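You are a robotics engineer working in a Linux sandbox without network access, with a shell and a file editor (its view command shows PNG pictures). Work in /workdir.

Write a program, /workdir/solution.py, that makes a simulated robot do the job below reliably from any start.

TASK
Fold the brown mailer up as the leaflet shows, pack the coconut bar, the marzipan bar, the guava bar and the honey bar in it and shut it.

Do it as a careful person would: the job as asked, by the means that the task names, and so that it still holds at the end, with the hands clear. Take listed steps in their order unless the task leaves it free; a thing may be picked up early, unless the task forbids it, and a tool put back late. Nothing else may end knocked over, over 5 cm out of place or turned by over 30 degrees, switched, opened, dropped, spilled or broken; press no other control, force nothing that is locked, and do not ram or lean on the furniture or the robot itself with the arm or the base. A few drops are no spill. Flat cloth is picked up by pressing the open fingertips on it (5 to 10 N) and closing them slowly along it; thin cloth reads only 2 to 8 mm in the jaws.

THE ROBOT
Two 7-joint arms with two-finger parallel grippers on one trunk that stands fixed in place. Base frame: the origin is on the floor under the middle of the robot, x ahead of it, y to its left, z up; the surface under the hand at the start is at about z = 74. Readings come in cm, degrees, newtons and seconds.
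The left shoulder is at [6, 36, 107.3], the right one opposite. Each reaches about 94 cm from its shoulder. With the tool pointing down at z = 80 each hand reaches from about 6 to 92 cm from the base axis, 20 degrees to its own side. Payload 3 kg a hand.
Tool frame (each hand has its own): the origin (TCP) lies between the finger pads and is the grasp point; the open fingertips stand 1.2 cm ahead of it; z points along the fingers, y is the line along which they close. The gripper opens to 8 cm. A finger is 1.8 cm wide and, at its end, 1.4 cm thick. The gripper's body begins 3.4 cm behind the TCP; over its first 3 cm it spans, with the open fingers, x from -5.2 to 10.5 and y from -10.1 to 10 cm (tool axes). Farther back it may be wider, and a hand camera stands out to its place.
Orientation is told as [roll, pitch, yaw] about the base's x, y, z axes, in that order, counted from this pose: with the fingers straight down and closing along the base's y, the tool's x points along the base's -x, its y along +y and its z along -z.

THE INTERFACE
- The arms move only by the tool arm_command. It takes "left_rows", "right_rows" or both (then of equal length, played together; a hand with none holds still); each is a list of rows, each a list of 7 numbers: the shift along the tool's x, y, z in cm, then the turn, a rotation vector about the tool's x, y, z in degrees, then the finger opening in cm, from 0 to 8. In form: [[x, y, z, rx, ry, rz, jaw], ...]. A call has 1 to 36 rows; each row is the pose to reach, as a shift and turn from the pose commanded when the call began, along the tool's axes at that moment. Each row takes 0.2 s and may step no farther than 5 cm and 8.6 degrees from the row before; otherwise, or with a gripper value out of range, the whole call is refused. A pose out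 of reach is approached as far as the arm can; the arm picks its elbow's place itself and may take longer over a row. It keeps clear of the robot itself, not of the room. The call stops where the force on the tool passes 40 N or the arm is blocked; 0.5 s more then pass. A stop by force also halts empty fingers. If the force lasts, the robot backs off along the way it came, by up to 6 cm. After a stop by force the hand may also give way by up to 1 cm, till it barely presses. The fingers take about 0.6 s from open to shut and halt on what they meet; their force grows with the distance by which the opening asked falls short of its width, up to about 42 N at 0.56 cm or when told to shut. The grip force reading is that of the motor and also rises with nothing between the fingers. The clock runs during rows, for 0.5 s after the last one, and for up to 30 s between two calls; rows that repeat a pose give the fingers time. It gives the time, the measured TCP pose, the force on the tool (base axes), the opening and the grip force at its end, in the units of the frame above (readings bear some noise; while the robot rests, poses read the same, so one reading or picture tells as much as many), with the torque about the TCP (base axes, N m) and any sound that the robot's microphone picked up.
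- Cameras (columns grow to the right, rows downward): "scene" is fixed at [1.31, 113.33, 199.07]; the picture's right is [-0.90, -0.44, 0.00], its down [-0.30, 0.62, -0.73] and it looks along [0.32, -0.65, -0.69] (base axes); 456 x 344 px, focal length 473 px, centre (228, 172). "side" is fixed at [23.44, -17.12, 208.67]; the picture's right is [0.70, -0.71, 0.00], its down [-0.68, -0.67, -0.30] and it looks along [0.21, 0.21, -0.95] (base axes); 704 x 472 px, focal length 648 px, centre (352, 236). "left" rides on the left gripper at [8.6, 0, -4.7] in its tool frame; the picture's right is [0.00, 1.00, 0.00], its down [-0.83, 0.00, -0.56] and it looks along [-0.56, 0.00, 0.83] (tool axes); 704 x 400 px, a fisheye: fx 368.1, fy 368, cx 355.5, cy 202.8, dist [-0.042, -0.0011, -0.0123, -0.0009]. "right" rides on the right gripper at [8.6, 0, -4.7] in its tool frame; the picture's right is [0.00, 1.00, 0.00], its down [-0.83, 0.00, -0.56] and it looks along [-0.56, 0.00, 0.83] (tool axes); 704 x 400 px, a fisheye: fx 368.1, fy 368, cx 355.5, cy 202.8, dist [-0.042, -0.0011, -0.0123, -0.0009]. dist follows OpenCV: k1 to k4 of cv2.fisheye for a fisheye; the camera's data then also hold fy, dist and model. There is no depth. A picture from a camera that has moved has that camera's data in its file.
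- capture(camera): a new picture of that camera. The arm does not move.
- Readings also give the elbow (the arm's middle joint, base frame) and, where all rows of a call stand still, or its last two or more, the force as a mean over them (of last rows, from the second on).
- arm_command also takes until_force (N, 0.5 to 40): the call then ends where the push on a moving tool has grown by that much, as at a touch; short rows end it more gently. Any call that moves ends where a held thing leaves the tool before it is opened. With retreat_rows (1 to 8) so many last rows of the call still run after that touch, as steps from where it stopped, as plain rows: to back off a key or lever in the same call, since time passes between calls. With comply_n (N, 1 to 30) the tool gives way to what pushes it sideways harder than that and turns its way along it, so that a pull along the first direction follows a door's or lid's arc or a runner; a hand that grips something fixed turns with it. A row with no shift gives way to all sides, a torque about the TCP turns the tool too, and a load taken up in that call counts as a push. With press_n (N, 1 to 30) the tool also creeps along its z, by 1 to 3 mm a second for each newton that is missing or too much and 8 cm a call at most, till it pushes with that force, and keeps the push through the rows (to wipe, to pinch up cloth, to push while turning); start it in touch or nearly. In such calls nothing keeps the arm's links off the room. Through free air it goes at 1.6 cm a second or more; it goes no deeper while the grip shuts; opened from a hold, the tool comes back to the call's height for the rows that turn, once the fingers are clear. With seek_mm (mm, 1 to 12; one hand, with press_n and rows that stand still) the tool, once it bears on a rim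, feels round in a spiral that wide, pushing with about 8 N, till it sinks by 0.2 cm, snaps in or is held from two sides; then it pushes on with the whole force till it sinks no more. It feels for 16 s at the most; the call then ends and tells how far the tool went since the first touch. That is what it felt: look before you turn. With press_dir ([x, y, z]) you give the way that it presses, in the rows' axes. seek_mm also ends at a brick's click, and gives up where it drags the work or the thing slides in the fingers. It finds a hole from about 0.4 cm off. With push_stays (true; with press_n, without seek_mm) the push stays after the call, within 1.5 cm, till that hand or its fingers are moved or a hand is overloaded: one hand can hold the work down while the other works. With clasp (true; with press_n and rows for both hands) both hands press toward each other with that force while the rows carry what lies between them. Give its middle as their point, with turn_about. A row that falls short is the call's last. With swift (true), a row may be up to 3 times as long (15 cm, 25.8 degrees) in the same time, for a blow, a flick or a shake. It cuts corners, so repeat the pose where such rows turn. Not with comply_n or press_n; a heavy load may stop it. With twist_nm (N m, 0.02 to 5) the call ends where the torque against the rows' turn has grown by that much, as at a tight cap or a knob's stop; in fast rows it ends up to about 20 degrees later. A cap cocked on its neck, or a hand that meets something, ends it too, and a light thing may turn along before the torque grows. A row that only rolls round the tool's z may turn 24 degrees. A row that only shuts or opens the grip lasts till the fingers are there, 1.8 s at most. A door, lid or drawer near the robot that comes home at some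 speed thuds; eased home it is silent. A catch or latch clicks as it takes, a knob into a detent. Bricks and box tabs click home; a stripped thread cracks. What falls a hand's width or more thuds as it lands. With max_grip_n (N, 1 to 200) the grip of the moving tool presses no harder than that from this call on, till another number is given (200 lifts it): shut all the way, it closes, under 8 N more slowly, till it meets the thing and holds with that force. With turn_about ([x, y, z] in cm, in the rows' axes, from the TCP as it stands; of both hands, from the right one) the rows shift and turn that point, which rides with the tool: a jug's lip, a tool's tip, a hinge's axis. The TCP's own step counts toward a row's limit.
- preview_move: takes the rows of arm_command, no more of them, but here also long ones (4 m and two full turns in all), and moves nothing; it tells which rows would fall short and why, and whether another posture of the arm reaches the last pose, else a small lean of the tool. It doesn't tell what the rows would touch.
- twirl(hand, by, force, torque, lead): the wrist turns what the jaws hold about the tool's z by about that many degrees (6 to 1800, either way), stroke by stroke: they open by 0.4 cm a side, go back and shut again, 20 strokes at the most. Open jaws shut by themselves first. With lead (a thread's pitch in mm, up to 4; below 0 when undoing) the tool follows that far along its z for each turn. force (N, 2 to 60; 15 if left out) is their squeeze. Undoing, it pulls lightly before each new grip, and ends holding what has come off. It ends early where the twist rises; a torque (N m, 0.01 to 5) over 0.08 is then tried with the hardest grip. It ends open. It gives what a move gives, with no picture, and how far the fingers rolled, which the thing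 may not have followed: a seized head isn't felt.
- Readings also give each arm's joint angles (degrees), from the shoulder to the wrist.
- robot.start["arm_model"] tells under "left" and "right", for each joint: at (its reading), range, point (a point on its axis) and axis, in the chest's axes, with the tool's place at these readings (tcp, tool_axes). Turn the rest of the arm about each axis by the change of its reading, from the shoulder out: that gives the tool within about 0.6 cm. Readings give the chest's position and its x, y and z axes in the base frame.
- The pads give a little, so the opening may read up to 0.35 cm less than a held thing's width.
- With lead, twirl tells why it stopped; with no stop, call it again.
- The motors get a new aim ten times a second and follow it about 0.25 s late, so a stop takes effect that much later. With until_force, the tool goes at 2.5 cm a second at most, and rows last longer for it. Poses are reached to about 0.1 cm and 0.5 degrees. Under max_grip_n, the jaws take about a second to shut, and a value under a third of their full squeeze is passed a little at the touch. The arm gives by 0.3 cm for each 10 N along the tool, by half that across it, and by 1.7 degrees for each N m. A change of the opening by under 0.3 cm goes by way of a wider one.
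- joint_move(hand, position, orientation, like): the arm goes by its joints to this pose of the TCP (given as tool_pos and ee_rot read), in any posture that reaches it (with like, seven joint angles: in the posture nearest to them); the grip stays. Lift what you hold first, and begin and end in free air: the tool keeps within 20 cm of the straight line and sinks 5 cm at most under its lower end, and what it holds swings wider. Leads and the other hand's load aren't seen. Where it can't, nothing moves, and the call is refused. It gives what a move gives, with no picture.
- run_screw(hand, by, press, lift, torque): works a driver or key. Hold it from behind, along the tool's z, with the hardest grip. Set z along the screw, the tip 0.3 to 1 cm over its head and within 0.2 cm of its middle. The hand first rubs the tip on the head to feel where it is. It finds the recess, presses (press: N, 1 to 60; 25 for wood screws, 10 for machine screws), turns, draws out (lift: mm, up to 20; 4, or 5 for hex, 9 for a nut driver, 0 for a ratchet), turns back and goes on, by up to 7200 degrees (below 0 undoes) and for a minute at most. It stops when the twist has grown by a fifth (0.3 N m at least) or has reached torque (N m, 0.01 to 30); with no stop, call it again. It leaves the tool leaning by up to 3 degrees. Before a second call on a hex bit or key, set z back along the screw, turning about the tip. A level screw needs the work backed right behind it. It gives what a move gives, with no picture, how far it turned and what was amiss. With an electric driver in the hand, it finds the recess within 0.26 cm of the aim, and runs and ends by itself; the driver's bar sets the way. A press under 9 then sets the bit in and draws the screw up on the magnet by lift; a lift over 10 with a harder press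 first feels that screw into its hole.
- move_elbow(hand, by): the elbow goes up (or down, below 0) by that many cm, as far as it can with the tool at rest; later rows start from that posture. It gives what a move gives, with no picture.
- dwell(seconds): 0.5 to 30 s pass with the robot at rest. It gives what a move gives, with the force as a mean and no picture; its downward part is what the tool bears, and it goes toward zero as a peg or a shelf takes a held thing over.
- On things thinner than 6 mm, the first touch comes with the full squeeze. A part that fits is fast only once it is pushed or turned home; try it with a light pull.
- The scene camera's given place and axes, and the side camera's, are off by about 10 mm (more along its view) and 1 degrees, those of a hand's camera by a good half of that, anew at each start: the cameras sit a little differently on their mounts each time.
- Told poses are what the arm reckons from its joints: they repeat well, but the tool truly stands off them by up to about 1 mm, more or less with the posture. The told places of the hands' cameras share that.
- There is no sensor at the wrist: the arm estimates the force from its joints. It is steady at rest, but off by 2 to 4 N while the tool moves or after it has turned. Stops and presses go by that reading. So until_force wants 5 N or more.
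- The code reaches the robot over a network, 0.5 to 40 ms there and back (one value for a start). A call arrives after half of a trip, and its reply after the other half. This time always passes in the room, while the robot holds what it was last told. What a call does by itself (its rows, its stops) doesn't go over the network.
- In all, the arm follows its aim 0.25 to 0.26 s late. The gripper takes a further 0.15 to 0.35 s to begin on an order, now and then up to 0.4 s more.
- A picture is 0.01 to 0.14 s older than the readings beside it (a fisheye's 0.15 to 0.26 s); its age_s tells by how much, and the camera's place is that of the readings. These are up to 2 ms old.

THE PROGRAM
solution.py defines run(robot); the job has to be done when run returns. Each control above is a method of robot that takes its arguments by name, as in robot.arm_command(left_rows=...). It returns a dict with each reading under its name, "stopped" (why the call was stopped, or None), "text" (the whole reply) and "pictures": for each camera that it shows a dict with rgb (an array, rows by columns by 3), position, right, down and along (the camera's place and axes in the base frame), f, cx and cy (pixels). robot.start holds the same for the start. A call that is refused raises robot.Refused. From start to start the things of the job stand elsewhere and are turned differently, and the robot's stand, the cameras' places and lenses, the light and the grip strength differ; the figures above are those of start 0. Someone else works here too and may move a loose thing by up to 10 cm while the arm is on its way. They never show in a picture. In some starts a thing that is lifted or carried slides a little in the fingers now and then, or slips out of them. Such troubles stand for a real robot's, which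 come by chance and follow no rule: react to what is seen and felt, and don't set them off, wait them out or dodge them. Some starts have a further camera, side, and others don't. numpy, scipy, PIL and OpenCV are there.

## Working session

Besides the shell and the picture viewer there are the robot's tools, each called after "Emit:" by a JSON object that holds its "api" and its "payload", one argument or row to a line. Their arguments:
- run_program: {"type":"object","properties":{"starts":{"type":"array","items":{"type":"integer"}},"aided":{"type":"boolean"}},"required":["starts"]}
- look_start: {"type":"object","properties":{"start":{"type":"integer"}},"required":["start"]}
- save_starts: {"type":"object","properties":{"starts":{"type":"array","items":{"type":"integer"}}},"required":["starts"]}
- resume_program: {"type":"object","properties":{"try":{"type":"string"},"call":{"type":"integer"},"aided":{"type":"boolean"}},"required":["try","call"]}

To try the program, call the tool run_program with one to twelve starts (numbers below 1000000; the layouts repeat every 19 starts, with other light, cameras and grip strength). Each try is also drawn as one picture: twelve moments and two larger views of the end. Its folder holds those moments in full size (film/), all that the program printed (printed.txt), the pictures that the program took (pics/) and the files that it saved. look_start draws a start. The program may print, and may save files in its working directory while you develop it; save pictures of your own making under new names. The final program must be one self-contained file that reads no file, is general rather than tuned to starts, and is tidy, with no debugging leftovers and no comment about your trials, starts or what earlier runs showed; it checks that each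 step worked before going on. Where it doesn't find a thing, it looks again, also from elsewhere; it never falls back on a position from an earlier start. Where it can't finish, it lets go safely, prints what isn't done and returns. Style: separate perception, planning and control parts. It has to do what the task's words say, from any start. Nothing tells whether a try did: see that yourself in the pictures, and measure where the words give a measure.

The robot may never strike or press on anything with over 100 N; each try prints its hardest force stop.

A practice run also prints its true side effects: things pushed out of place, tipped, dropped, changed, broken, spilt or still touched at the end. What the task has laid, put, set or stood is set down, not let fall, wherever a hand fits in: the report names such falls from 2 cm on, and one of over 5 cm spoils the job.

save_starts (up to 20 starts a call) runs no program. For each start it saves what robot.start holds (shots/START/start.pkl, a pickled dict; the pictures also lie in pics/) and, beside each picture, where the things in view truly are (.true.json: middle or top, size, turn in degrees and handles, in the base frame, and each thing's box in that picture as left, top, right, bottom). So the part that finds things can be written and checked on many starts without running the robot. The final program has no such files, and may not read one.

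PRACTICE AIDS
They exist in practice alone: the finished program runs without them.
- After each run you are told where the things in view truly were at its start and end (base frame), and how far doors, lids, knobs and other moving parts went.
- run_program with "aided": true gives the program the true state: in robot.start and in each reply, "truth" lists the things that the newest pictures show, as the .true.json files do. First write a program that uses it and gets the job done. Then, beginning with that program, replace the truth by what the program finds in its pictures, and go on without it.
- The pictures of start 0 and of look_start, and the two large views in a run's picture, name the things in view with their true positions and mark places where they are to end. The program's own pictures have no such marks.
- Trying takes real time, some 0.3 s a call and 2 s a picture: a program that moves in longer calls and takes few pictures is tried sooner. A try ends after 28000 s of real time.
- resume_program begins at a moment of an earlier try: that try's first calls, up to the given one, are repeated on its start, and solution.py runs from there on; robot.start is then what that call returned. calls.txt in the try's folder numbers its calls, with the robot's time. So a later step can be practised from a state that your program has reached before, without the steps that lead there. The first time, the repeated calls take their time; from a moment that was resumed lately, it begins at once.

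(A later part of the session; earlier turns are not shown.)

```bash
cd /workdir && cat src/a_geometry.py src/c_planning.py
```

```text
"""Fold the brown mailer, pack the four bars in it and shut it.

The parts, in order: geometry (frames and the mailer's shape), perception (what the
hand cameras show), planning (hand paths, as plain data), control (playing paths on
the robot) and the job (steps, their checks and retries).

Lengths are in cm, angles in degrees. A frame lies on the table; the mailer's has its
origin in the middle of the base, x to the right, y toward the lid and z up.
"""
import itertools
import re
from collections import namedtuple
from functools import partial

import cv2
import numpy as np
from scipy import ndimage
from scipy.optimize import least_squares
from scipy.spatial.transform import Rotation

LEFT, RIGHT = -1, 1
SIDES = (LEFT, RIGHT)
HAND = {LEFT: "left", RIGHT: "right"}

TABLE_Z = 74.0
STAND_X = 17.0          # the robot's stand, level with the table, ends here
FACING = -90.0          # yaw of a frame whose y points away from the robot
TIP = 1.2               # the fingertips stand this far ahead of the TCP
FINGER = 1.4            # a fingertip's thickness
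HALF_FINGER = 0.9       # half its width
HALF_CARD = 0.15        # half the card's thickness
BASE_X, BASE_Y = 9.85, 5.15
WALL = 4.88             # from a wall's foot to its top crease
LID = 9.72
BAR = (6.0, 3.2, 1.7)


class Trouble(Exception):
    """A step did not work out."""


# ----------------------------------------------------------------------------
# Geometry
# ----------------------------------------------------------------------------

Pose = namedtuple("Pose", "pos rot jaw")


def vec(*values):
    return np.array(values, float)


def unit(angle):
    return vec(np.cos(np.radians(angle)), np.sin(np.radians(angle)))


def turn(*rotvec):
    return Rotation.from_rotvec(rotvec, degrees=True).as_matrix()


def wrap(angle, period=360.0):
    return (angle + period / 2) % period - period / 2


def outward(side):
    """Heading that puts a hand's camera on that hand's own side."""
    return 90.0 * side - 90.0


class Frame:
    """A place and a yaw on the table."""

    def __init__(self, x, y, yaw):
        self.xy = vec(x, y)
        self.yaw = float(yaw)
        self.origin = vec(x, y, TABLE_Z)
        self.axes = turn(0, 0, yaw)

    def world(self, points):
        return np.asarray(points, float) @ self.axes.T + self.origin

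    def local(self, points):
        return (np.asarray(points, float) - self.origin) @ self.axes

    def moved(self, x, y, yaw=0.0):
        return Frame(*self.world((x, y, 0))[:2], self.yaw + yaw)

    def near(self, other, distance, angle):
        return (np.linalg.norm(self.xy - other.xy) < distance
                and abs(wrap(self.yaw - other.yaw)) < angle)

    def hand(self, point, heading, lean=(0, 0), using=(0, 0), jaw=None):
        """The hand pose that has the fingertip spot `using` (tool x, y) at `point`.

        `heading` is the direction from the fingers to the camera, and `lean` tips the
        wrist toward this frame's x and y. A jaw of None stays as it is.
        """
        rot = self.axes @ turn(-lean[1], lean[0], 0) @ turn(0, 0, heading) @ np.diag([1.0, -1, -1])
        return Pose(self.world(point) - rot @ vec(*using, TIP), rot, jaw)


Panel = namedtuple("Panel", "name parent hinge axis corners")


def cutting_pattern():
    """The flat mailer's panels, parents first; a positive fold turns a panel inward."""
    def both(half):
        return half + [(-x, y) for x, y in reversed(half)]

    def strip(x0, y0, x1, y1):
        return [(x0, -y0), (x1, -y1), (x1, y1), (x0, y0)]

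    ear = [(9.5, 5.4), (14.2, 5.4), (14.2, 8.3), (11.7, 9.68), (9.5, 9.78)]
    wing = [(8.7, 10.33), (10, 10.78), (11.2, 12.1), (12.6, 14.5), (12.65, 17.8), (8.7, 19.15)]
    tuck = [(8.2, 19.75), (8.2, 22.05), (7.93, 23.05), (7.2, 23.78), (6.2, 24.05)]
    panels = [
        Panel("base", None, (0, 0), (1, 0), both([(BASE_X, -BASE_Y), (BASE_X, BASE_Y)])),
        Panel("front", "base", (0, -BASE_Y), (-1, 0), both([(9.5, -10), (9.5, -BASE_Y)])),
        Panel("back", "base", (0, BASE_Y), (1, 0), both([(9.5, BASE_Y), (9.5, 10.03)])),
        Panel("lid", "back", (0, 10.03), (1, 0), both([(8.7, 10.03), (8.7, 19.75)])),
        Panel("tuck", "lid", (0, 19.75), (1, 0), both(tuck)),
    ]
    for side in SIDES:
        for name, parent, corners in (
                ("front ear", "front", [(x, -y) for x, y in reversed(ear)]),
                ("back ear", "back", ear),
                ("wing", "lid", wing),
                ("outer", "base", strip(BASE_X, 5.3, 14.7, 5.3)),
                ("top", ("outer", side), strip(14.7, 5.3, 15.4, 4.85)),
                ("inner", ("top", side), strip(15.4, 4.85, 20.1, 4.6))):
            mirrored = [(side * x, y) for x, y in corners][::side]
            panels.append(Panel((name, side), parent, (side * corners[0][0], 0), (0, -side), mirrored))
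    return panels


def rim_samples(corners, spacing=1.0):
    """Points along a counter-clockwise outline, and the outline's direction at each."""
    points, directions = [], []
    for start, end in zip(np.array(corners, float), np.roll(corners, -1, axis=0)):
        length = np.linalg.norm(end - start)
        count = int(np.ceil(length / spacing))
        for share in np.r_[0, np.arange(0.5, count) / count]:
            points.append([*(start + share * (end - start)), HALF_CARD])
            directions.append([*(end - start) / length, 0])
    return np.array(points), np.array(directions)


PANELS = cutting_pattern()
RIMS = [rim_samples(panel.corners) for panel in PANELS]
RIM_ENDS = np.cumsum([len(points) for points, _ in RIMS])[:-1]


class Mailer:
    """Where the mailer lies and how far each of its creases is folded."""

    def __init__(self, frame, folds=()):
        self.frame = frame
        self.folds = {panel.name: 0.0 for panel in PANELS}
        self.folds.update(folds)

    def placed(self, frame):
        return Mailer(frame, self.folds)

    def folded(self, folds):
        return Mailer(self.frame, {**self.folds, **folds})

    def rims(self):
        """Points on all panel rims, the rims' directions and the panels' normals."""
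        placing = {None: (self.frame.axes, self.frame.origin)}
        parts = []
        for panel, (points, directions) in zip(PANELS, RIMS):
            axes, origin = placing[panel.parent]
            fold = turn(*vec(*panel.axis, 0) * self.folds[panel.name])
            hinge = vec(*panel.hinge, HALF_CARD)
            axes, origin = axes @ fold, origin + axes @ (hinge - fold @ hinge)
            placing[panel.name] = axes, origin
            parts.append((points @ axes.T + origin, directions @ axes.T,
                          np.tile(axes[:, 2], (len(points), 1))))
        return [np.concatenate(column) for column in zip(*parts)]


# ----------------------------------------------------------------------------
# Planning
# ----------------------------------------------------------------------------

PIVOT = 3.2             # the flat mailer turns in the least room about this y
TURNING_ROOM = 21.7     # the radius that it then sweeps
SLIDE_EXCESS = 1.2
WORK_ROOM = 29.0        # the hands need this much free table to either side
OUTER_SLOT, INNER_SLOT = 5.4, 1.8
BAR_GRIP_N, FULL_GRIP_N = 12, 200


class Move:
    """Waypoints for one hand or both, with the largest step (cm) and swing (degrees) per row.

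    `wait` repeats the last row; `settle` marks an end in free air, where the measured pose
    becomes the new reference. Further options go to the robot's arm command.
    """

    def __init__(self, paths, step=4.0, swing=7.3, wait=0, settle=False, **options):
        self.paths = {side: [path] if isinstance(path, Pose) else list(path)
                      for side, path in paths.items()}
        self.step, self.swing, self.wait, self.settle = step, swing, wait, settle
        self.options = options


Hold = namedtuple("Hold", "take release")


def on_panel(hinge, angle, radius, off=HALF_CARD):
    """In a section across a crease: the point just behind a panel that stands at `angle`."""
    return vec(*hinge) + radius * unit(angle) + off * unit(angle - 90)


def behind_flap(angle, radius, half_size):
    """The middle of a square fingertip that touches a flap from behind, from its hinge."""
    return on_panel((0, 0), angle, radius, HALF_CARD + np.abs(unit(angle - 90)) @ half_size)


def both_hands(pose_of, sides=SIDES, **options):
    return Move({side: pose_of(side) for side in sides}, **options)


# Looking ---------------------------------------------------------------------

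def survey_moves(shift):
    """High views of the table: one wide across it and one from either side."""
    spot = Frame(50, 0, FACING).moved(*shift)
    return [both_hands(lambda side: spot.hand((22 * side, -2, 32), -90, (0, 22), jaw=8), settle=True),
            both_hands(lambda side: spot.hand((24 * side, 0, 34), outward(side), jaw=8), settle=True)]


def view_from_above(box, sides):
    x, y = box.moved(0, PIVOT).xy
    spot = Frame(np.clip(x, 36, 62), np.clip(y, -12, 12), FACING)
    return both_hands(lambda side: spot.hand((16 * side, 0, 22), outward(side), jaw=8), sides, settle=True)


def view_from_front(box, sides):
    def pose(side):
        heading = 35 * side - 90
        return box.hand((18 * side, -9, 21), 50 * side - 90, 14 * unit(heading), jaw=8)
    return both_hands(pose, sides, settle=True)


def back_off(poses):
    """Open a little, slide out along the fingers, and go up and apart."""
    def path(side):
        pose = poses[side]
        out = pose.pos - 8 * pose.rot[:, 2]
        return [pose._replace(pos=pos, jaw=None) for pos in (out, out + (0, -6 * side, 6))]
    return [both_hands(lambda side: poses[side]._replace(jaw=min(poses[side].jaw + 2.5, 8)),
                       wait=3, max_grip_n=FULL_GRIP_N),
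            both_hands(path, step=1.5, settle=True)]


# Sliding the flat mailer -------------------------------------------------------

def edge_place(table):
    """Where the front wall sticks out over the table's edge, to be lifted from below."""
    return table.moved(0, 7.8)


def work_place(table):
    return table.moved(0, max(np.clip(table.xy[0] + 17, 41, 50) - table.xy[0], 9))


def is_at_edge(box, table):
    x, y, _ = edge_place(table).local(box.origin)
    return abs(x) < 2 and abs(y) < 0.7 and abs(wrap(box.yaw - table.yaw)) < 3.5


def slide_route(box, table):
    """The poses by which the flat mailer gets to the edge place; it turns where there is room."""
    goal = edge_place(table)
    if abs(wrap(goal.yaw - box.yaw)) < 22:
        return [goal]
    pivot = table.moved(0, max(15.5, STAND_X + TURNING_ROOM - table.xy[0])).xy
    start, end = (Frame(*pivot, yaw).moved(0, -PIVOT) for yaw in (box.yaw, goal.yaw))
    return [end, goal] if box.near(start, 4, 1) else [start, end, goal]


def pivot_between(start, end, share):
    first, last = start.moved(0, PIVOT), end.moved(0, PIVOT)
    return Frame(*first.xy + share * (last.xy - first.xy), start.yaw + share * wrap(end.yaw - start.yaw))


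def next_stop(box, table):
    """As far along the route as one stroke takes the mailer."""
    goal = slide_route(box, table)[0]
    strokes = max(1, np.linalg.norm(goal.xy - box.xy) / 11, abs(wrap(goal.yaw - box.yaw)) / 50)
    return pivot_between(box, goal, 1 / strokes).moved(0, -PIVOT)


def slide_stroke(box, goal):
    """Both hands press on the flat mailer and slide it; they go further, as card lags behind."""
    def poses(side, shares, z):
        swing = wrap(goal.yaw - box.yaw) * SLIDE_EXCESS
        return [Frame(*pivot_between(box, goal, share * SLIDE_EXCESS).xy, FACING + swing * (share - 0.5)).hand(
            (10 * side, 0, z), outward(side), (15 * side, 0), (HALF_FINGER, 0), 0) for share in shares]
    return [both_hands(lambda side: poses(side, [0], 7), settle=True),
            both_hands(lambda side: poses(side, [0], 1.5), settle=True),
            both_hands(lambda side: poses(side, [0], -0.05), step=0.5, wait=1),
            both_hands(lambda side: poses(side, np.linspace(0, 1, 5)[1:], -0.05), step=0.5, until_force=22),
            both_hands(lambda side: poses(side, [1], 8))]


# Front and back wall -----------------------------------------------------------

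def crease_front(box):
    """The right hand holds the base down; the left wedges the overhanging wall up."""
    def press(y, z):
        return box.hand((0, y, z), 90, (0, 22), (HALF_FINGER, 0), 4)

    def wedge(y, z):
        return box.hand((0, y, z), -90, (0, -22), (-HALF_FINGER, 0), 4)

    def lift(angle):
        preload = np.interp(angle, [10, 35], [0.5, 0])
        rim = on_panel((-BASE_Y, HALF_CARD), 180 - angle, 4.85 - preload, -HALF_CARD)
        return wedge(*rim + np.interp(angle, [0, 30, 100], [0.8, 1.4, 0.9]) * unit(-68))

    return [Move({LEFT: [box.hand((-22, -6, 12), -90), wedge(-11, 8)],
                  RIGHT: [box.hand((14, 4, 12), 90, (0, 22)), press(3, 8)]}, settle=True),
            Move({LEFT: wedge(-10.8, -0.7), RIGHT: press(0, 1.5)}, step=2, settle=True),
            Move({RIGHT: press(0, -0.65)}, step=0.5, wait=2),
            Move({LEFT: [lift(angle) for angle in (0, 5, 10, 15, *range(20, 101, 10))]}, step=0.5),
            Move({LEFT: [lift(80), lift(60), lift(45), wedge(-10, 3), wedge(-11, 8)]}, step=1.5),
            Move({RIGHT: press(3, 8)}),
            Move({LEFT: box.hand((-20, -6, 14), -90), RIGHT: box.hand((22, 4, 14), 0)}, settle=True)]


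def wall_pinch(box, side, x, y=-BASE_Y, z=0.6, jaw=0, lean=0):
    return box.hand((x, y, z), outward(side), (lean * side, 0), jaw=jaw)


def carried(box, pose, shift, pitch=0):
    """`pose`, pitched about the front wall's crease and then shifted."""
    crease, tilt = box.world((0, -BASE_Y, HALF_CARD)), turn(*box.axes[:, 0] * pitch)
    return Pose(crease + tilt @ (pose.pos - crease) + box.axes @ shift, tilt @ pose.rot, pose.jaw)


def deep_hold(mailer, side, x=7.3):
    """Pinch the front wall from above, right down to its foot, which sets it upright."""
    box = mailer.frame
    pinch = partial(wall_pinch, box, side, x * side)
    y, jaw = (-BASE_Y, 3.5) if mailer.folds["front"] > 75 else (-7.3, 8)
    beside = box.hand((18 * side, -8, 12), outward(side), jaw=jaw)
    return Hold([Move({side: [beside, pinch(y, 7, jaw)]}, settle=True),
                 Move({side: pinch(y, jaw=jaw)}, step=1.5, wait=1),
                 Move({side: [pinch(y, jaw=3.5), pinch()]}, step=0.5, wait=5)],
                [Move({side: pinch(jaw=jaw)}, wait=4),
                 Move({side: [pinch(y, 1), pinch(y, 7)]}, step=2),
                 Move({side: beside}, settle=True)])


def crease_back(box):
    """With the back wall pressed down, swing the base up by the pinched front wall."""
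    def press(z):
        return box.hand((6, 8.8, z), 60, 28 * unit(60), (HALF_FINGER, 0), 0)

    def swing(*angles):
        pinch = wall_pinch(box, LEFT, -3)
        return [carried(box, pinch, vec(0, *2 * BASE_Y * (unit(180 - angle) + (1, 0))), -0.35 * angle)
                for angle in angles]
< truncated lines 367-383 >
        return box.hand((6.8 + out, *spot), outward(RIGHT), (34, 0), (-HALF_FINGER, FINGER), 0)

    return [Move({LEFT: [press(9), press(2.5)], RIGHT: [box.hand((22, 14, 12), 0, jaw=0), push(17, 7)]},
                 settle=True),
            Move({LEFT: press(-0.6)}, step=0.4, wait=1),
            Move({RIGHT: [push(angle) for angle in (17, *range(30, 131, 10), 138)]}, step=2),
            Move({RIGHT: [push(angle) for angle in (130, 115, 100, 85, 70, 60)] + [push(60, 9)]}, step=3),
            Move({LEFT: [press(6), box.hand((-22, -4, 14), outward(LEFT))],
                  RIGHT: [push(60, 14), box.hand((24, 0, 18), outward(RIGHT))]}, settle=True)]


def tow(goal, side):
    return Move({side: wall_pinch(goal, side, 7.3 * side)}, step=1, swing=3, wait=1)


# Side walls ------------------------------------------------------------------

def fold_ears(box, side):
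    """Sweep both ears of one side far inward, with one finger of the open hand."""
    def front_ear(angle):
        x, y = behind_flap(angle, 3.2, (0.87, 0.7))
        return 9.5 + x, y - BASE_Y

    def back_ear(angle, radius, half_size):
        x, y = behind_flap(angle, radius, half_size)
        return 9.5 + x, 6.5 - y

    def from_side(x, y, z, lean):
        return box.hand((x * side, y, z), outward(side), (lean * side, 0), (0, -4.7 * side), 8)

    def from_front(x, y, z=2.8):
        return box.hand((x * side, y, z), -90, (0, -30), (0, 4.7 * side), 8)

    def front_sweep(angles, z=2.8):
        return [from_side(*front_ear(angle), z, 20) for angle in angles]

    def back_sweep(angles):
        return [from_front(*back_ear(angle, 3.2, (0.7, 0.8))) for angle in angles]

    return [
        Move({side: front_sweep([-25], 9.8) + front_sweep([-25])}, settle=True),
        Move({side: front_sweep(range(0, 166, 15))}, step=1, wait=1),
        Move({side: front_sweep((135, 105, 75)) + [
            from_side(13.5, -2.5, 6.5, 25), from_side(13.5, 8.8, 6.5, 33), from_side(13.3, 8.8, 3, 33)]}, step=2),
        Move({side: [from_side(*back_ear(angle, 3.4, (0.87, 0.7)), 3, 33) for angle in range(0, 76, 15)]},
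             step=1, wait=1),
        Move({side: [from_side(17, 4.5, 3.5, 30), from_side(20, 2, 8, 15), from_front(18, 3, 6),
                     from_front(15.5, 6)]}, step=2.5, settle=True),
        Move({side: back_sweep(range(45, 166, 15))}, step=1, wait=1),
        Move({side: back_sweep((135, 105, 75)) + [from_front(14, 2.5, 7), box.hand((22 * side, 0, 10), -90)]},
             step=2, settle=True)]


def raise_side(box, side):
    """The holding hand lifts the mailer and sets its side flap down on a finger, which folds it up."""
    pinch = wall_pinch(box, -side, -7.3 * side)

    def lifted(height, pitch=0):
        return carried(box, pinch, vec(0, 0, height), pitch)

    def finger(x, z, lean=35):
        return box.hand((x * side, 0, z), outward(side), (lean * side, 0), (-HALF_FINGER, 0), 0)

    def under(angle):
        lean = np.interp(angle, [30, 70], [35, 25])
        return finger(*on_panel((BASE_X, HALF_CARD), angle, 10.4) - 2 * unit(90 - lean), lean)

    return [Move({side: finger(24, 9, 20)}, settle=True),
            Move({-side: [lifted(0.5), lifted(8.5, 36)], side: [finger(24, 9, 20), finger(22.5, 4.2)]},
                 step=2, swing=6.4),
            Move({side: finger(18.9, 4.2)}, step=1.5),
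            Move({-side: lifted(0.6), side: under(33)}, step=1, swing=4.5),
            Move({-side: lifted(-0.2)}, step=0.25),
            Move({side: [under(angle) for angle in (42, 51, 60, 70)]}, step=1),
            Move({side: [under(55), under(42), finger(21, 7, 25), finger(22, 11, 5)]}, step=2.5, settle=True)]


def ear_hold(mailer, side):
    """Hold the front and back wall upright by pressing on both ear tips of one side."""
    box = mailer.frame

    def press(y, z):
        return box.hand((9.9 * side, y, z), 45 * side - 90, (12 * side, 0), jaw=0)

    def on_back_ear(wall_angle):
        y, z = on_panel((BASE_Y, HALF_CARD), wall_angle, 3.75, -3.3)
        return press(y - 1.3, z)

    beside = box.hand((16 * side, -2, 11), 45 * side - 90, jaw=0)
    return Hold([Move({side: [beside, press(2.9, 7)]}, settle=True),
                 Move({side: [on_back_ear(angle) for angle in (60, 70, 80, 91)]}, step=0.4, wait=1),
                 Move({side: press(0, 3.2)}, step=0.3, wait=1)],
                [Move({side: [press(0, 7), beside]}, step=2, settle=True)])


def roll_side(box, side):
    """Push the side flap upright, roll it over the ears and pinch it; then press its tab home."""
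    def finger(x, z, jaw, face=FINGER):
        return box.hand((x * side, -1, z), -90, (0, -5), (0, side * (jaw / 2 + face)), jaw)

    def push(angle):
        return finger(*on_panel((BASE_X, HALF_CARD - 1), angle, 10.4), 0)

    def bend(angle):
        x, z = on_panel((9.5, 5.1), angle, 4.3)
        return finger(x, z, 9.3 - x)

    def pinch(jaw, z):
        return finger(9.53 - jaw / 2 if jaw < 1.2 else 10.1 - jaw, z, jaw, 0)

    def astride(z):
        return finger(9.53 - 1.5, z, 3, 0)

    squeeze = ((3.6, 4.25), (3.2, 3.3), (2.6, 2.5), (2.2, 2.45), (1.8, 2.45), (1.45, 2.5), (1.1, 2.5), (0.8, 2.5))
    return [Move({side: [finger(21.5, 11, 0), finger(21.2, 1.2, 0)]}, settle=True),
            Move({side: [push(angle) for angle in (12, 18, 27, *range(35, 86, 10), 93)]}, step=1),
            Move({side: [bend(angle) for angle in (*range(105, 166, 15), 178)]}, step=0.5, wait=1),
            *[Move({side: pinch(jaw, z)}, step=0.3, wait=2) for jaw, z in squeeze],
            Move({side: pinch(1.15, 2.5)}, wait=2),
            Move({side: pinch(1.15, 0.1)}, step=0.25, wait=1),
            Move({side: astride(0.1)}, wait=2),
            Move({side: [astride(7), box.hand((22 * side, -5, 12), -90)]}, settle=True)]


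# Bars ------------------------------------------------------------------------

GRIP_Z = 0.8            # the fingertips' height over a held bar's underside


def is_in_the_way(xy, box, table):
    """Whether a bar here would meet the sliding mailer or the working hands."""
    route = [box] + slide_route(box, table)
    swept = np.concatenate([Mailer(pivot_between(start, end, share).moved(0, -PIVOT)).rims()[0][:, :2]
                            for start, end in zip(route, route[1:]) for share in np.linspace(0.1, 1, 15)])
    return abs(table.local((*xy, 0))[0]) < WORK_ROOM or np.linalg.norm(swept - xy, axis=1).min() < 5


def parking_place(bar, others, box, table):
    """The nearest free place for a bar, on its own side of the mailer."""
    side = side_of(bar, box, table)
    first = max(8, 40 - table.xy[0])
    places = [table.moved(side * x, first + y) for x in (33, 39, 45) for y in range(0, 21, 4)]
    for place in sorted(places, key=lambda place: np.linalg.norm(place.xy - bar.frame.xy)):
        if (all(np.linalg.norm(place.xy - other.frame.xy) > 9 for other in others)
                and not is_in_the_way(place.xy, box, table)):
            return place
    raise Trouble("there is no free place to put a bar aside")


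def side_of(bar, box, table):
    return RIGHT if table.local(bar.frame.origin)[0] > table.local(box.moved(0, PIVOT).origin)[0] else LEFT


def over_bar(bar, side, z, jaw):
    handy = FACING + 45 * side - 90
    return bar.frame.hand((0, 0, z), handy + wrap(bar.frame.yaw - handy, 180) - bar.frame.yaw, jaw=jaw)


def reach_bar(bar, side, poses):
    """Take the other hand out of the way, and this one high over everything to just above the bar."""
    aside = Frame(45, side * max(side * bar.frame.xy[1] + 35, 24), FACING).hand((0, 0, 22), -45 * side - 90, jaw=8)
    here = poses[side]
    up = here._replace(pos=vec(*here.pos[:2], max(here.pos[2], TABLE_Z + 14)))
    return [Move({-side: aside, side: [up, over_bar(bar, side, 16, 8), over_bar(bar, side, 5.5, 8)]}, settle=True)]


def pick_bar(bar, side):
    over = partial(over_bar, bar, side)
    jaw = bar.size[1] + 1.6
    return [Move({side: [over(6, None), over(4, jaw)]}, settle=True),
            Move({side: over(GRIP_Z, jaw)}, step=0.5, until_force=10),
            Move({side: over(GRIP_Z, 0)}, wait=3, max_grip_n=BAR_GRIP_N),
            Move({side: over(4.5, 0)}, step=1.5)]


def park_bar(bar, place, side):
    def over(z, jaw=0):
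        return place.hand((0, 0, z), -90, jaw=jaw)

    return [Move({side: over(4.5)}, step=2.5, settle=True),
            Move({side: over(GRIP_Z + 0.05)}, step=0.8, wait=1),
            Move({side: over(GRIP_Z + 0.05, bar.size[1] + 1.6)}, wait=2),
            Move({side: [over(5.5, None), over(10, 8)]}, settle=True, max_grip_n=FULL_GRIP_N)]


def pack_bar(bar, box, slot, side):
    """Set a bar in the box, across it, `slot` cm from the middle.

    Next to a side wall the hand leans inward to keep its finger off the wall; in the
    middle it stays just high enough for its fingers to clear the neighbouring bars.
    """
    outer = abs(slot) > 2 * INNER_SLOT
    inward = -np.sign(slot) * outer
    low = 1.6 if outer else 2.15

    def over(z, shift=0, jaw=0):
        return box.hand((slot + inward * shift, -0.9, z), -90, (13 * inward, 0), jaw=jaw)

    def beside(z):
        return box.hand((22 * side, -2, z), -90)

    jaw = bar.size[1] + 0.6
    return [Move({side: [beside(4.5), beside(8), over(8, 1.1)]}, step=2.5, settle=True),
            Move({side: [over(3.2, 1.1), over(2.4), over(low)]}, step=0.8, wait=1),
            Move({side: over(low, jaw=jaw)}, wait=3),
            Move({side: [over(3.4, 0.5, jaw), over(8, 1.1, jaw)]}, step=1.2),
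            Move({side: beside(11)}, settle=True, max_grip_n=FULL_GRIP_N)]


# Lid -------------------------------------------------------------------------

def leaning_hold(mailer, side):
    """Pinch the front wall near its end, leaning outward to leave room for the other hand."""
    box = mailer.frame
    pinch = partial(wall_pinch, box, side, 7 * side, lean=18)
    way = [box.hand((22 * side, -9, 12), outward(side), (18 * side, 0), jaw=3),
           pinch(-9, 7.5, 3), pinch(-5.4, 7, 3), pinch(-5.4, 2.6, 3)]
    return Hold([Move({side: way[:3]}, settle=True),
                 Move({side: way[3]}, step=1.5),
                 Move({side: pinch(z=2.6)}, wait=3),
                 Move({side: pinch(z=2.4)}, step=0.2)],
                [Move({side: pinch(z=2.5, jaw=3)}, wait=2),
                 Move({side: way[::-1]}, step=2.5, settle=True)])


def frontal_hold(mailer, side):
    """Pinch the front wall nearer its middle, coming in under a wing that is already folded."""
    box = mailer.frame

    def pinch(y, z, lean, jaw=3.5, x=4):
        return box.hand((x * side, y, z), outward(side), (0, -lean), jaw=jaw)

    way = [pinch(-14, 12, 10, x=18), pinch(-10, 6.3, 18), pinch(-5.6, 6.3, 18), pinch(-5.4, 4, 12),
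           pinch(-5.3, 2.7, 5)]
    return Hold([Move({side: way[:3]}, settle=True),
                 Move({side: way[3:]}, step=1.5),
                 Move({side: pinch(-5.3, 2.7, 5, 0)}, wait=3),
                 Move({side: pinch(-5.3, 2.4, 5, 0)}, step=0.2)],
                [Move({side: way[-1]}, wait=2),
                 Move({side: way[::-1]}, step=2.5, settle=True)])


def crease_tuck(box):
    """Pull the tuck flap of the upright lid forward and down with the far finger."""
    def finger(y, z, x=5.5):
        return box.hand((x, y, z), outward(RIGHT), (25, 0), (HALF_FINGER, -4), 8)

    def pull(angle):
        return finger(*on_panel((3.4, 14.6), 90 + angle, 3.5))

    return [Move({RIGHT: [box.hand((24, -2, 22), outward(RIGHT), jaw=8), finger(7, 21.5), finger(7, 18.2)]},
                 settle=True),
            Move({RIGHT: [pull(angle) for angle in (*range(0, 91, 15), 108)]}, step=0.7, wait=1),
            Move({RIGHT: [pull(70), pull(30), finger(5, 20), finger(8, 20, 20)]}, step=2, settle=True)]


def crease_wing(box, side):
    """Sweep a wing round to the lid's inside and pinch the two together."""
    def finger(x, y, jaw, z=10.5):
        return box.hand((x * side, y, z), outward(side), (55 * side, 0), (0, side * (jaw + FINGER) / 2), jaw)

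    def sweep(angle, jaw):
        x, y = behind_flap(angle, 3, (0.52, 0.7))
        return finger(8.7 + x, BASE_Y - y, jaw)

    return [Move({side: [finger(20, 7.5, 0, 14), finger(12.2, 7.5, 0)]}, settle=True),
            Move({side: [sweep(angle, 0) for angle in range(0, 61, 15)] + [sweep(60, jaw) for jaw in range(1, 6)]},
                 step=0.8, wait=1),
            Move({side: [sweep(angle, 5) for angle in range(75, 136, 15)] + [finger(6.5, 3, 2.6), finger(6.5, 4.3, 0)]},
                 step=0.6, wait=3),
            Move({side: finger(6.5, 0.2, 8)}, wait=4),
            Move({side: [finger(13, 0.2, 8, 13), finger(20, -2, 8, 17)]}, settle=True)]


def shut_lid(box):
    """The left hand folds lid and tuck over together and steers the tuck behind the front wall.

    The right hand backs the box up from behind while the tuck is bent furthest.
    """
    def hinge(lid):
        return np.interp(lid, [10, 35], [5.3, 5.6]), HALF_CARD + WALL

    def roof(y, z, using, jaw):
        return box.hand((-2, y, z), outward(LEFT), (0, -15), (0, using), jaw)

    def on_tuck(lid, tuck, shift=(0, 0), jaw=4.3):
        early = lid + tuck < 105
        spot = on_panel(hinge(lid) + LID * unit(90 + lid), 90 + lid + tuck, 3.5 if early else 2.1)
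        return roof(*spot + shift, -jaw / 2 - FINGER * early, jaw)

    def on_lid(lid, jaw=6.8, depth=0):
        return roof(*on_panel(hinge(lid), 90 + lid, 5.5, HALF_CARD - depth), jaw / 2, jaw)

    def backing(x, y, z):
        return box.hand((x, y, z), 90, (0, 34), (-HALF_FINGER, 0), 8)

    tipping = ((0, 40), (3, 52), (7, 65), (12, 78), (20, 86), (35, 73), (50, 60))
    tucking = ((51, 72), (52, 85), (54, 98), (56, 110), (62, 110), (68, 108), (74, 106))
    return [Move({RIGHT: [box.hand((28, 0, 14), outward(RIGHT), jaw=8), backing(26, 12, 8)],
                  LEFT: [box.hand((-20, 0, 23), outward(LEFT), jaw=4.3), on_tuck(0, 40, (1.5, 4))]}, settle=True),
            Move({LEFT: on_tuck(0, 40, (1.5, 0))}, step=2),
            Move({LEFT: [on_tuck(*angles) for angles in tipping]}, step=0.6, wait=1),
            Move({RIGHT: [backing(16, 9, 4.2), backing(0, 8, 4.2)]}, settle=True),
            Move({RIGHT: backing(0, 5.7, 4.2)}, step=0.5),
            Move({LEFT: [on_tuck(*angles) for angles in tucking]}, step=0.5, wait=1),
            Move({LEFT: [on_lid(75, 5.4), on_lid(77)]}, step=0.2, wait=2),
            Move({RIGHT: [backing(0, 9, 6), backing(24, 12, 10), box.hand((28, 0, 14), outward(RIGHT))]}),
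            Move({LEFT: [on_lid(83), on_lid(90), on_lid(90, depth=0.2)]}, step=0.2, wait=1),
            Move({LEFT: on_lid(90, depth=-8)}, settle=True)]


def press_lid(box):
    """Press the lid's front edge home with both fingertips."""
    def press(z):
        return box.hand((0, -3.4, z), -90, jaw=8)

    return [Move({LEFT: press(10)}, settle=True),
            Move({LEFT: press(4.6)}, step=0.3, wait=2, until_force=18),
            Move({LEFT: press(12)}, settle=True)]
```

```bash
cd /workdir && sed -n 180,210p src/c_planning.py; cat src/d_control.py src/e_job.py src/dbg.py dev/build.py
```

```text
    """With the back wall pressed down, swing the base up by the pinched front wall."""
    def press(z):
        return box.hand((6, 8.8, z), 60, 28 * unit(60), (HALF_FINGER, 0), 0)

    def swing(*angles):
        pinch = wall_pinch(box, LEFT, -3)
        return [carried(box, pinch, vec(0, *2 * BASE_Y * (unit(180 - angle) + (1, 0))), -0.35 * angle)
                for angle in angles]

    return [Move({RIGHT: [box.hand((16, 12, 12), 60, jaw=0), press(5), press(1.5)]}, settle=True),
            Move({RIGHT: press(-0.6)}, step=0.4, wait=1),
            Move({LEFT: swing(5, 10, 20, 30, 40, 50, 62)}, step=1),
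            Move({LEFT: swing(50, 40, 30)}, step=2),
            Move({RIGHT: [press(2), box.hand((20, 14, 6), 60, 20 * unit(60)), box.hand((26, 4, 12), 0)]}),
            Move({LEFT: swing(20, 10, 3)}, step=2),
            Move({LEFT: swing(0)}, step=0.3)]


def raise_back(box):
    """Get a finger under the lifted lid and push it well past upright, so that it stays up."""
    def press(z):
        return box.hand((-18.3, 0, z), outward(LEFT), (-18, 0), (HALF_FINGER, 0), 5.5)

    def push(angle, out=0):
        spot = on_panel((BASE_Y, HALF_CARD - np.interp(angle, [60, 90], [2, 0])), angle, 16)
        return box.hand((6.8 + out, *spot), outward(RIGHT), (34, 0), (-HALF_FINGER, FINGER), 0)

    return [Move({LEFT: [press(9), press(2.5)], RIGHT: [box.hand((22, 14, 12), 0, jaw=0), push(17, 7)]},
                 settle=True),
            Move({LEFT: press(-0.6)}, step=0.4, wait=1),
            Move({RIGHT: [push(angle) for angle in (17, *range(30, 131, 10), 138)]}, step=2),


# ----------------------------------------------------------------------------
# Control
# ----------------------------------------------------------------------------

FINGERS_DOWN = np.diag([-1.0, 1, -1])
ROWS_PER_CALL = 36
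LEAST_SPIN = {LEFT: -180.0, RIGHT: -125.0}


def lean_and_spin(rot, side):
    """Split a hand's orientation, with the spin counted within that wrist's range."""
    axis = np.cross(rot[:, 2], [0, 0, 1])
    size = np.linalg.norm(axis)
    lean = axis / max(size, 1e-9) * np.degrees(np.arctan2(size, -rot[2, 2]))
    x = turn(*lean).T @ rot[:, 0]
    spin = np.degrees(np.arctan2(-x[1], -x[0]))
    return vec(lean[0], lean[1], (spin - LEAST_SPIN[side]) % 360 + LEAST_SPIN[side])


def pose_numbers(pose, side):
    return np.r_[pose.pos, lean_and_spin(pose.rot, side), pose.jaw]


def numbers_pose(n):
    return Pose(n[:3], turn(n[3], n[4], 0) @ turn(0, 0, n[5]) @ FINGERS_DOWN, n[6])


def command_row(start, pose):
    shift = start.rot.T @ (pose.pos - start.pos)
    rotvec = Rotation.from_matrix(start.rot.T @ pose.rot).as_rotvec(degrees=True)
    return [float(value) for value in (*shift, *rotvec, np.clip(pose.jaw, 0, 8))]


class Arms:
    """Plays planned moves and keeps track of what each hand was last told."""

    def __init__(self, robot):
        self.robot = robot
        self.reading = robot.start
        self.aim = {side: self.pose(side) for side in SIDES}
        self.clicks = 0

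    def width(self, side):
        return float(self.reading[HAND[side] + "_gripper_width"])

    def force(self, side):
        return vec(*self.reading[HAND[side] + "_force"])

    def pose(self, side):
        rot = Rotation.from_euler("xyz", self.reading[HAND[side] + "_ee_rot"], degrees=True)
        return Pose(vec(*self.reading[HAND[side] + "_tool_pos"]),
                    rot.as_matrix() @ FINGERS_DOWN, self.width(side))

    def do(self, *moves):
        """Play moves in turn; False if a guarded one touched something and ended them."""
        for move in moves:
            if not self._play(self._rows(move), move.options):
                return False
            if move.settle:
                self._adopt(move.paths)
        return True

    def _adopt(self, sides):
        for side in sides:
            self.aim[side] = self.pose(side)._replace(jaw=self.aim[side].jaw)

    def _rows(self, move):
        """Cut a move's legs into rows; the hands pass their waypoints together."""
        now = {side: pose_numbers(self.aim[side], side) for side in move.paths}
        rows = {side: [] for side in move.paths}
        for leg in range(max(map(len, move.paths.values()))):
            goal = {}
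            for side, path in move.paths.items():
                pose = path[min(leg, len(path) - 1)]
                jaw = now[side][6] if pose.jaw is None else pose.jaw
                goal[side] = pose_numbers(pose._replace(jaw=jaw), side)
            changes = np.array([goal[side] - now[side] for side in goal])
            count = int(np.ceil(max(1, np.linalg.norm(changes[:, :3], axis=1).max() / move.step,
                                    np.linalg.norm(changes[:, 3:6], axis=1).max() / move.swing)))
            for side in goal:
                rows[side] += map(numbers_pose, np.linspace(now[side], goal[side], count + 1)[1:])
            now = goal
        wait = max(move.wait, 2 * move.settle)
        return {side: poses + poses[-1:] * wait for side, poses in rows.items()}

    def _play(self, rows, options):
        while any(rows.values()):
            sent = {side: poses[:ROWS_PER_CALL] for side, poses in rows.items()}
            before = dict(self.aim)
            self.reading = self.robot.arm_command(**options, **{
                HAND[side] + "_rows": [command_row(before[side], pose) for pose in poses]
                for side, poses in sent.items()})
            self.aim.update({side: poses[-1] for side, poses in sent.items()})
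            text, stopped = self.reading["text"], self.reading["stopped"]
            self.clicks += "click" in text
            if stopped:
                self._adopt(SIDES)
                if "left the tool" not in stopped:
                    if "until_force" in options:
                        return False
                    raise Trouble("the arm was stopped: " + stopped)
                # Card that springs off a finger ends the call too and relaxes both
                # hands, so the idle hand is sent back to its aim with the other rows.
                row = re.search(r"stopped in row (\d+)", text)
                done = int(row.group(1)) if row else ROWS_PER_CALL
                rows = {side: poses[done:] or poses[-1:] for side, poses in rows.items()}
                count = max(map(len, rows.values()))
                rows = {side: rows.get(side, [before[side]] * count) for side in SIDES}
                continue
            for side, poses in sent.items():
                if re.search(HAND[side] + r" hand[^\n]*short by", text):
                    self._adopt([side])
                    last = len(rows[side]) <= ROWS_PER_CALL
                    if last and np.linalg.norm(self.aim[side].pos - poses[-1].pos) > 1.0:
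                        raise Trouble(f"the {HAND[side]} hand could not reach its place")
            rows = {side: poses[ROWS_PER_CALL:] for side, poses in rows.items()}
        return True


# ----------------------------------------------------------------------------
# The job
# ----------------------------------------------------------------------------

ATTEMPTS = 3
MOST_STROKES = 20
GOOD_MATCH = 0.55
SURVEY_SHIFTS = ((0, 0), (8, -9), (-8, 6))


def require(condition, otherwise):
    if not condition:
        raise Trouble(otherwise)


class Job:
    """Runs the steps in order. Each step checks its result and can be done over."""

    def __init__(self, robot):
        self.robot = robot
        self.arms = Arms(robot)
        self.cameras = {side: Camera() for side in SIDES}
        self.table = None
        self.mailer = None
        self.bars = {}
        self.slots = {}
        self.releases = {}

    @property
    def box(self):
        return self.mailer.frame

    def steps(self):
        return [
            ("find the mailer and the bars", self.survey),
            ("make room on the table", self.make_room),
            ("crease the front wall", self.crease_front),
            ("crease the back wall", self.crease_back),
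            ("raise the back wall", self.raise_back),
            *[(f"{what} on the {HAND[side]}", partial(step, side)) for side in (RIGHT, LEFT)
              for what, step in (("fold the ears", self.fold_ears), ("raise the flap", self.raise_side))],
            *[(f"lock the {HAND[side]} wall", partial(self.lock_side, side)) for side in (RIGHT, LEFT)],
            *[(f"pack the {name} bar", partial(self.pack, name)) for name in BAR_TINTS],
            ("fold the tuck flap", self.crease_tuck),
            *[(f"fold the {HAND[side]} wing", partial(self.crease_wing, side)) for side in (RIGHT, LEFT)],
            ("shut the lid", self.shut)]

    def run(self):
        steps = self.steps()
        for index, (title, step) in enumerate(steps):
            if not self.attempt(title, step):
                print("Not done:", "; ".join(title for title, _ in steps[index:]))
                return
        print("Done: the four bars are in the shut mailer.")

    def attempt(self, title, step):
        for _ in range(ATTEMPTS):
            try:
                step()
                return True
            except (Trouble, self.robot.Refused) as trouble:
                print(f"Could not {title}: {trouble}")
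                self.back_off()
        return False

    # Hands ---------------------------------------------------------------------

    def back_off(self):
        """Let go of everything and take both hands clear."""
        self.releases.clear()
        for move in back_off({side: self.arms.pose(side) for side in SIDES}):
            try:
                self.arms.do(move)
            except (Trouble, self.robot.Refused) as trouble:
                print("Could not back off all the way:", trouble)

    def approach(self, plan):
        """Play a plan's first move, and plan anew till the mailer is still where it was."""
        for _ in range(ATTEMPTS):
            before = self.box
            self.arms.do(plan()[0])
            mailer, match = fit_mailer(self.views(), self.mailer)
            if match > GOOD_MATCH and mailer.frame.near(before, 0.6, 2.5):
                break
            self.inspect()
            if self.box.near(before, 0.6, 2.5):
                self.arms.do(plan()[0])
                break
        for move in plan()[1:]:
            self.arms.do(move)

    def hold(self, kind, side, **options):
        """Have this hand, and only this one, hold the mailer."""
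        if side not in self.releases:
            if self.releases:
                self.arms.do(*kind(self.mailer, side, **options).take)
            else:
                self.approach(lambda: kind(self.mailer, side, **options).take)
            self.releases[side] = kind(self.mailer, side, **options).release
            if kind is not ear_hold:
                require(0.1 < self.arms.width(side) < 1.0, "the front wall is not between the fingers")
        self.release(-side)

    def release(self, *sides):
        for side in sides:
            self.arms.do(*self.releases.pop(side, ()))

    def hold_at_work_place(self, side):
        goal = work_place(self.table)
        self.hold(deep_hold, side)
        if not self.box.near(goal, 3, 5):
            self.arms.do(tow(goal, side))
            self.mailer = self.mailer.placed(goal)
            self.releases[side] = deep_hold(self.mailer, side).release
            self.inspect()

    # Eyes ----------------------------------------------------------------------

    def views(self, sides=SIDES):
        return [View(self.robot.capture(camera=HAND[side])["pictures"][HAND[side]], self.cameras[side],
                     self.arms.width(side)) for side in sides]

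    def inspect(self, expected=()):
        """Measure the mailer with the free hands' cameras; `expected` gives creases just worked on."""
        expected = dict(expected)
        mailer = self.mailer.folded(expected)
        free = [side for side in SIDES if side not in self.releases]
        upright = mailer.folds["back"] > 45 and self.box.xy[0] > 38
        self.arms.do((view_from_front if upright else view_from_above)(self.box, free))
        self.mailer, match = track_mailer(self.views(free), mailer, ["front", *expected])
        require(match > GOOD_MATCH, "the mailer does not look as it should")

    def confirm(self, name, usual, least):
        self.inspect({name: usual})
        require(self.mailer.folds[name] > least, "the fold did not stay")

    def look_for_bars(self, names):
        missing = list(names)
        for move in itertools.chain(*map(survey_moves, SURVEY_SHIFTS)):
            if missing:
                self.arms.do(move)
                missing = self.note_bars(self.views(), missing)
        require(not missing, "not in sight: the bar of " + " and of ".join(missing))

    def note_bars(self, views, names):
        """Remember where the views show these bars; returns the names of those not shown."""
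        found = {name: best_bar(find_bar(view, name) for view in views) for name in names}
        self.bars.update({name: bar for name, bar in found.items() if bar})
        return [name for name, bar in found.items() if not bar]

    # Steps ---------------------------------------------------------------------

    def survey(self):
        for shift in SURVEY_SHIFTS:
            views = []
            for move in survey_moves(shift):
                self.arms.do(move)
                views += self.views()
            mailer = search_mailer(views[-2:], Mailer(Frame(54, -6, 0)), (26, 34), 180)
            mailer, match = fit_mailer(views, mailer, calibrate=True)
            if match > 0.75:
                break
        require(match > 0.75, "the flat mailer is not in sight")
        self.arms.do(view_from_above(mailer.frame, SIDES))
        views += self.views()
        self.mailer, _ = fit_mailer(views, mailer, calibrate=True)
        self.table = find_table(views)
        require(self.table, "the table's edge is not in sight")
        self.look_for_bars(self.note_bars(views, BAR_TINTS))

    def pick(self, name):
        """Pick a bar up, checking its place from just above it; returns the hand that has it."""
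        for _ in range(2 * ATTEMPTS):
            bar = self.bars[name]
            side = side_of(bar, self.box, self.table)
            self.arms.do(*reach_bar(bar, side, self.arms.aim))
            if self.note_bars(self.views([side]), [name]):
                self.look_for_bars([name])
                self.arms.do(*reach_bar(self.bars[name], side, self.arms.aim))
            if np.linalg.norm(self.bars[name].frame.xy - bar.frame.xy) < 1.5:
                bar = self.bars[name]
                require(self.arms.do(*pick_bar(bar, side)), "the fingers met something beside the bar")
                self.check_grip(name, side)
                return side
        raise Trouble("the bar does not stay in one place")

    def check_grip(self, name, side):
        require(abs(self.arms.width(side) - self.bars[name].size[1]) < 0.6, "the bar is not between the fingers")

    def set_down(self, name, side, moves):
        for move in moves[:2]:
            self.arms.do(move)
            self.check_grip(name, side)
        self.arms.do(*moves[2:])

    def make_room(self):
        for name in sorted(self.bars, key=lambda name: -abs(self.bars[name].frame.xy[1])):
            if is_in_the_way(self.bars[name].frame.xy, self.box, self.table):
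                side = self.pick(name)
                bar, others = self.bars[name], [bar for other, bar in self.bars.items() if other != name]
                place = parking_place(bar, others, self.box, self.table)
                self.set_down(name, side, park_bar(bar, place, side))
                self.bars[name] = bar._replace(frame=place)

    def slide_to_edge(self):
        self.inspect()
        for _ in range(MOST_STROKES):
            if is_at_edge(self.box, self.table):
                return
            self.approach(lambda: slide_stroke(self.box, next_stop(self.box, self.table)))
            self.mailer = self.mailer.placed(next_stop(self.box, self.table))
            self.inspect()
        raise Trouble("the mailer does not slide to the table's edge")

    def crease_front(self):
        self.slide_to_edge()
        self.arms.do(*crease_front(self.box))
        self.confirm("front", 50, 25)

    def crease_back(self):
        self.hold(deep_hold, LEFT, x=3)
        self.arms.do(*crease_back(self.box))
        self.release(LEFT)
        self.confirm("back", 25, 15)

    def raise_back(self):
        self.arms.do(*raise_back(self.box))
        self.confirm("back", 65, 50)

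    def fold_ears(self, side):
        self.hold_at_work_place(-side)
        self.arms.do(*fold_ears(self.box, side))
        ears = ("front ear", side), ("back ear", side)
        self.inspect(dict.fromkeys(ears, 85))
        require(all(self.mailer.folds[ear] > 55 for ear in ears), "an ear did not stay folded")

    def raise_side(self, side):
        self.hold_at_work_place(-side)
        self.arms.do(*raise_side(self.box, side))
        self.confirm(("outer", side), 25, 14)

    def lock_side(self, side):
        self.hold(ear_hold if side == RIGHT else deep_hold, -side)
        self.arms.do(*roll_side(self.box, side))
        self.mailer = self.mailer.folded(dict.fromkeys(
            ["front", "back", *((name, side) for name in ("front ear", "back ear", "outer", "top", "inner"))], 89))
        self.confirm(("outer", side), 89, 80)

    def pack(self, name):
        self.release(*SIDES)
        self.inspect()
        side = self.pick(name)
        slot = next(x * side for x in (OUTER_SLOT, INNER_SLOT, -OUTER_SLOT, -INNER_SLOT)
                    if x * side not in self.slots.values())
        self.set_down(name, side, pack_bar(self.bars[name], self.box, slot, side))
        self.slots[name] = slot

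    def crease_tuck(self):
        self.inspect()
        self.hold(leaning_hold, LEFT)
        self.arms.do(*crease_tuck(self.box))
        self.confirm("tuck", 45, 25)

    def crease_wing(self, side):
        self.release(side)
        self.hold(leaning_hold if side == RIGHT else frontal_hold, -side)
        self.arms.do(*crease_wing(self.box, side))
        self.confirm(("wing", side), 95, 75)

    def shut(self):
        self.release(*SIDES)
        self.inspect()
        self.arms.do(*shut_lid(self.box))
        self.mailer = self.mailer.folded({"tuck": 90})
        self.confirm("lid", 88, 75)
        for move in press_lid(self.box):
            self.arms.do(move)
        self.confirm("lid", 90, 86)


def run(robot):
    Job(robot).run()


# ---- development only ----
import builtins, pickle, os, sys, traceback, time
def print(*a, **k):
    with open('log.txt', 'a') as f: builtins.print(*a, file=f, **k)
np.set_printoptions(precision=1, suppress=True, linewidth=200)
LONG = {'front wall': 'front', 'back wall': 'back', 'lid': 'lid', 'tuck flap': 'tuck'}
for s_ in SIDES:
    for a_, b_ in (('front ear', 'front ear'), ('back ear', 'back ear'), ('outer wall', 'outer'), ('wall top', 'top'), ('inner wall', 'inner'), ('lid wing', 'wing')):
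        LONG[HAND[s_] + ' ' + a_] = (b_, s_)
def short(n): return n[0].upper() if isinstance(n, str) else HAND[n[1]][0] + ''.join(w[0] for w in n[0].split())
def fmt(a): return '[' + ','.join(f'{x:.1f}' for x in a) + ']'
class Spy:
    def __init__(s, robot):
        s.r = robot; s.start = robot.start; s.Refused = robot.Refused; s.n = 0; s.T = {}; s.age = {}; s.see(robot.start)
    def see(s, r):
        for t in r.get('truth') or []: s.T[t['name']] = t; s.age[t['name']] = s.n
        return r
    def capture(s, **k): s.n += 1; return s.see(s.r.capture(**k))
    def __getattr__(s, name):
        def call(**k):
            s.n += 1; r = s.see(getattr(s.r, name)(**k))
            odd = [l.split(' (the readings')[0][:150] for l in r['text'].split('\n') if not l.startswith(('clock', 'left_', 'right_', 'chest', 'left joints', 'right joints')) and 'stops so far' not in l and 'mean' not in l]
            if odd: print('  !!', s.n, odd)
            return r
        return call
    def frame(s):
        m = s.T.get('brown mailer')
        if not m: return None
        d = [wrap(np.degrees(np.arctan2(t['axis'][1], t['axis'][0])) - m['yaw'], 90) for n, t in s.T.items() if 'axis' in t and abs(t['axis'][2]) < .03 and 'ear' not in n and 'wing' not in n and s.age[n] == s.age['brown mailer']]
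        return Frame(*m['centre'][:2], m['yaw'] + np.mean(d + [0]))
    def folds(s): return {LONG[n[13:]]: t['now'] for n, t in s.T.items() if 'now' in t}
def rel(a, b): return fmt([*a.local(b.origin)[:2], wrap(b.yaw - a.yaw)])
class Stop(Exception): pass
def run(robot):
    global require, track_mailer
    spy = Spy(robot); job = Job(spy); arms = job.arms; first = 0
    if STATE:
        first, spy.n, d, aim = pickle.loads(STATE); arms.aim = {s: Pose(*p) for s, p in aim.items()}
        job.table = Frame(*d['table']); job.mailer = Mailer(Frame(*d['box']), d['folds']); job.slots = d['slots']
        job.bars = {n: Bar(Frame(*f), z, 0) for n, (f, z) in d['bars'].items()}
        for s, (m, g) in d['cams'].items(): job.cameras[s].mount, job.cameras[s].grey = m, g
        job.releases = {s: [Move({h: [Pose(*p) for p in ps] for h, ps in m['paths'].items()}, m['step'], m['swing'], m['wait'], m['settle'], **m['options']) for m in ms] for s, ms in d['rel'].items()}
    f3 = lambda f: (*f.xy, f.yaw)
    def save(i):
        if job.table: pickle.dump((i, spy.n, dict(table=f3(job.table), box=f3(job.box), folds=job.mailer.folds, slots=job.slots, bars={n: (f3(b.frame), b.size) for n, b in job.bars.items()}, cams={s: (c.mount, c.grey) for s, c in job.cameras.items()},
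            rel={s: [{**vars(m), 'paths': {h: list(map(tuple, ps)) for h, ps in m.paths.items()}} for m in ms] for s, ms in job.releases.items()}), {s: tuple(p) for s, p in arms.aim.items()}), open(f'state{i}.pkl', 'wb'))
    do0 = arms.do; last = {}
    def do(*moves):
        for i, m in enumerate(moves):
            try: ok = do0(m)
            finally:
                if job.mailer:
                    F = spy.frame(); fo = spy.folds(); ch = ' '.join(f'{short(k)}={v:.0f}' for k, v in fo.items() if abs(v - last.get(k, 0)) > 1.5); last.update({k: v for k, v in fo.items() if abs(v - last.get(k, 0)) > 1.5})
                    print(f'    .{spy.n}/{i}', *[f"{HAND[s][0]}{np.round(arms.force(s) @ job.box.axes).astype(int).tolist()}j{arms.width(s):.2f}".replace(' ', '') for s in SIDES], rel(job.box, F) if F else '', ch)
            if not ok: return False
        return True
    arms.do = do
    tm0 = track_mailer
    def track_mailer(views, mailer, changed):
        t = time.process_time(); M, q = tm0(views, mailer, changed); F = spy.frame(); fo = spy.folds()
        pickle.dump(([({**v.picture, 'rgb': cv2.imencode('.png', v.picture['rgb'])[1]}, v.camera.mount, v.camera.grey) for v in views], f3(mailer.frame), mailer.folds, changed, F and f3(F), fo), open(f'look{spy.n:03d}.pkl', 'wb'))
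        print(f'  look {spy.n} q={q:.2f} {time.process_time()-t:.0f}s moved', rel(mailer.frame, M.frame), 'err ' + rel(F, M.frame) if F else '', *[f'{short(k)}={v:.0f}' + (f'({fo[k]:.0f})' if k in fo else '') for k, v in M.folds.items() if k in changed or abs(v - fo.get(k, mailer.folds[k])) > 5])
        return M, q
    if LENIENT:
        def require(c, o):
            if not c: print('  FAILED CHECK', o)
    try:
        for i, (title, step) in list(enumerate(job.steps()))[first:LAST + 1]:
            save(i); print(f'== {i} {title} call {spy.n} t={arms.reading["clock"]:.0f}')
            if STRICT: step()
            elif not job.attempt(title, step): print('GAVE UP'); break
            if i == 0: print('  table', fmt(f3(job.table)), 'box', fmt(f3(job.box)))
            if 'bar' in title and spy.frame(): print('  bars', *[n[0] + fmt([*spy.frame().local(t['centre']), wrap(t['yaw'] - spy.frame().yaw - 90, 180)]) for n, t in spy.T.items() if n[:-4] in job.slots])
        else: save(i + 1); print('== end call', spy.n, 't', arms.reading['clock'])
    except Exception as e:
        print('TROUBLE ' + str(e)[:90] if isinstance(e, Trouble) else traceback.format_exc()[-700:]); spy.capture(camera='left'); spy.capture(camera='right')
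    print('  folds', *[f'{short(k)}={v:.0f}' for k, v in spy.folds().items()])
# usage: build.py [final] [last=N] [strict=1] [lenient=1] [state=path]
import sys,pickle
o=dict(a.split('=') for a in sys.argv[1:] if '=' in a)
s=''.join(open(f'/workdir/src/{f}.py').read() for f in('a_geometry','b_perception','c_planning','d_control','e_job'))
if 'final' not in sys.argv:
    st=open(o['state'],'rb').read() if 'state' in o else None
    if st: print('resume at step, call',pickle.loads(st)[:2])
    s+=open('/workdir/src/dbg.py').read()+f"\nLAST={o.get('last',99)}\nSTRICT={o.get('strict',0)}\nLENIENT={o.get('lenient',0)}\nSTATE={st!r}\n"
open('/workdir/solution.py','w').write(s); compile(s,'s','exec')
```

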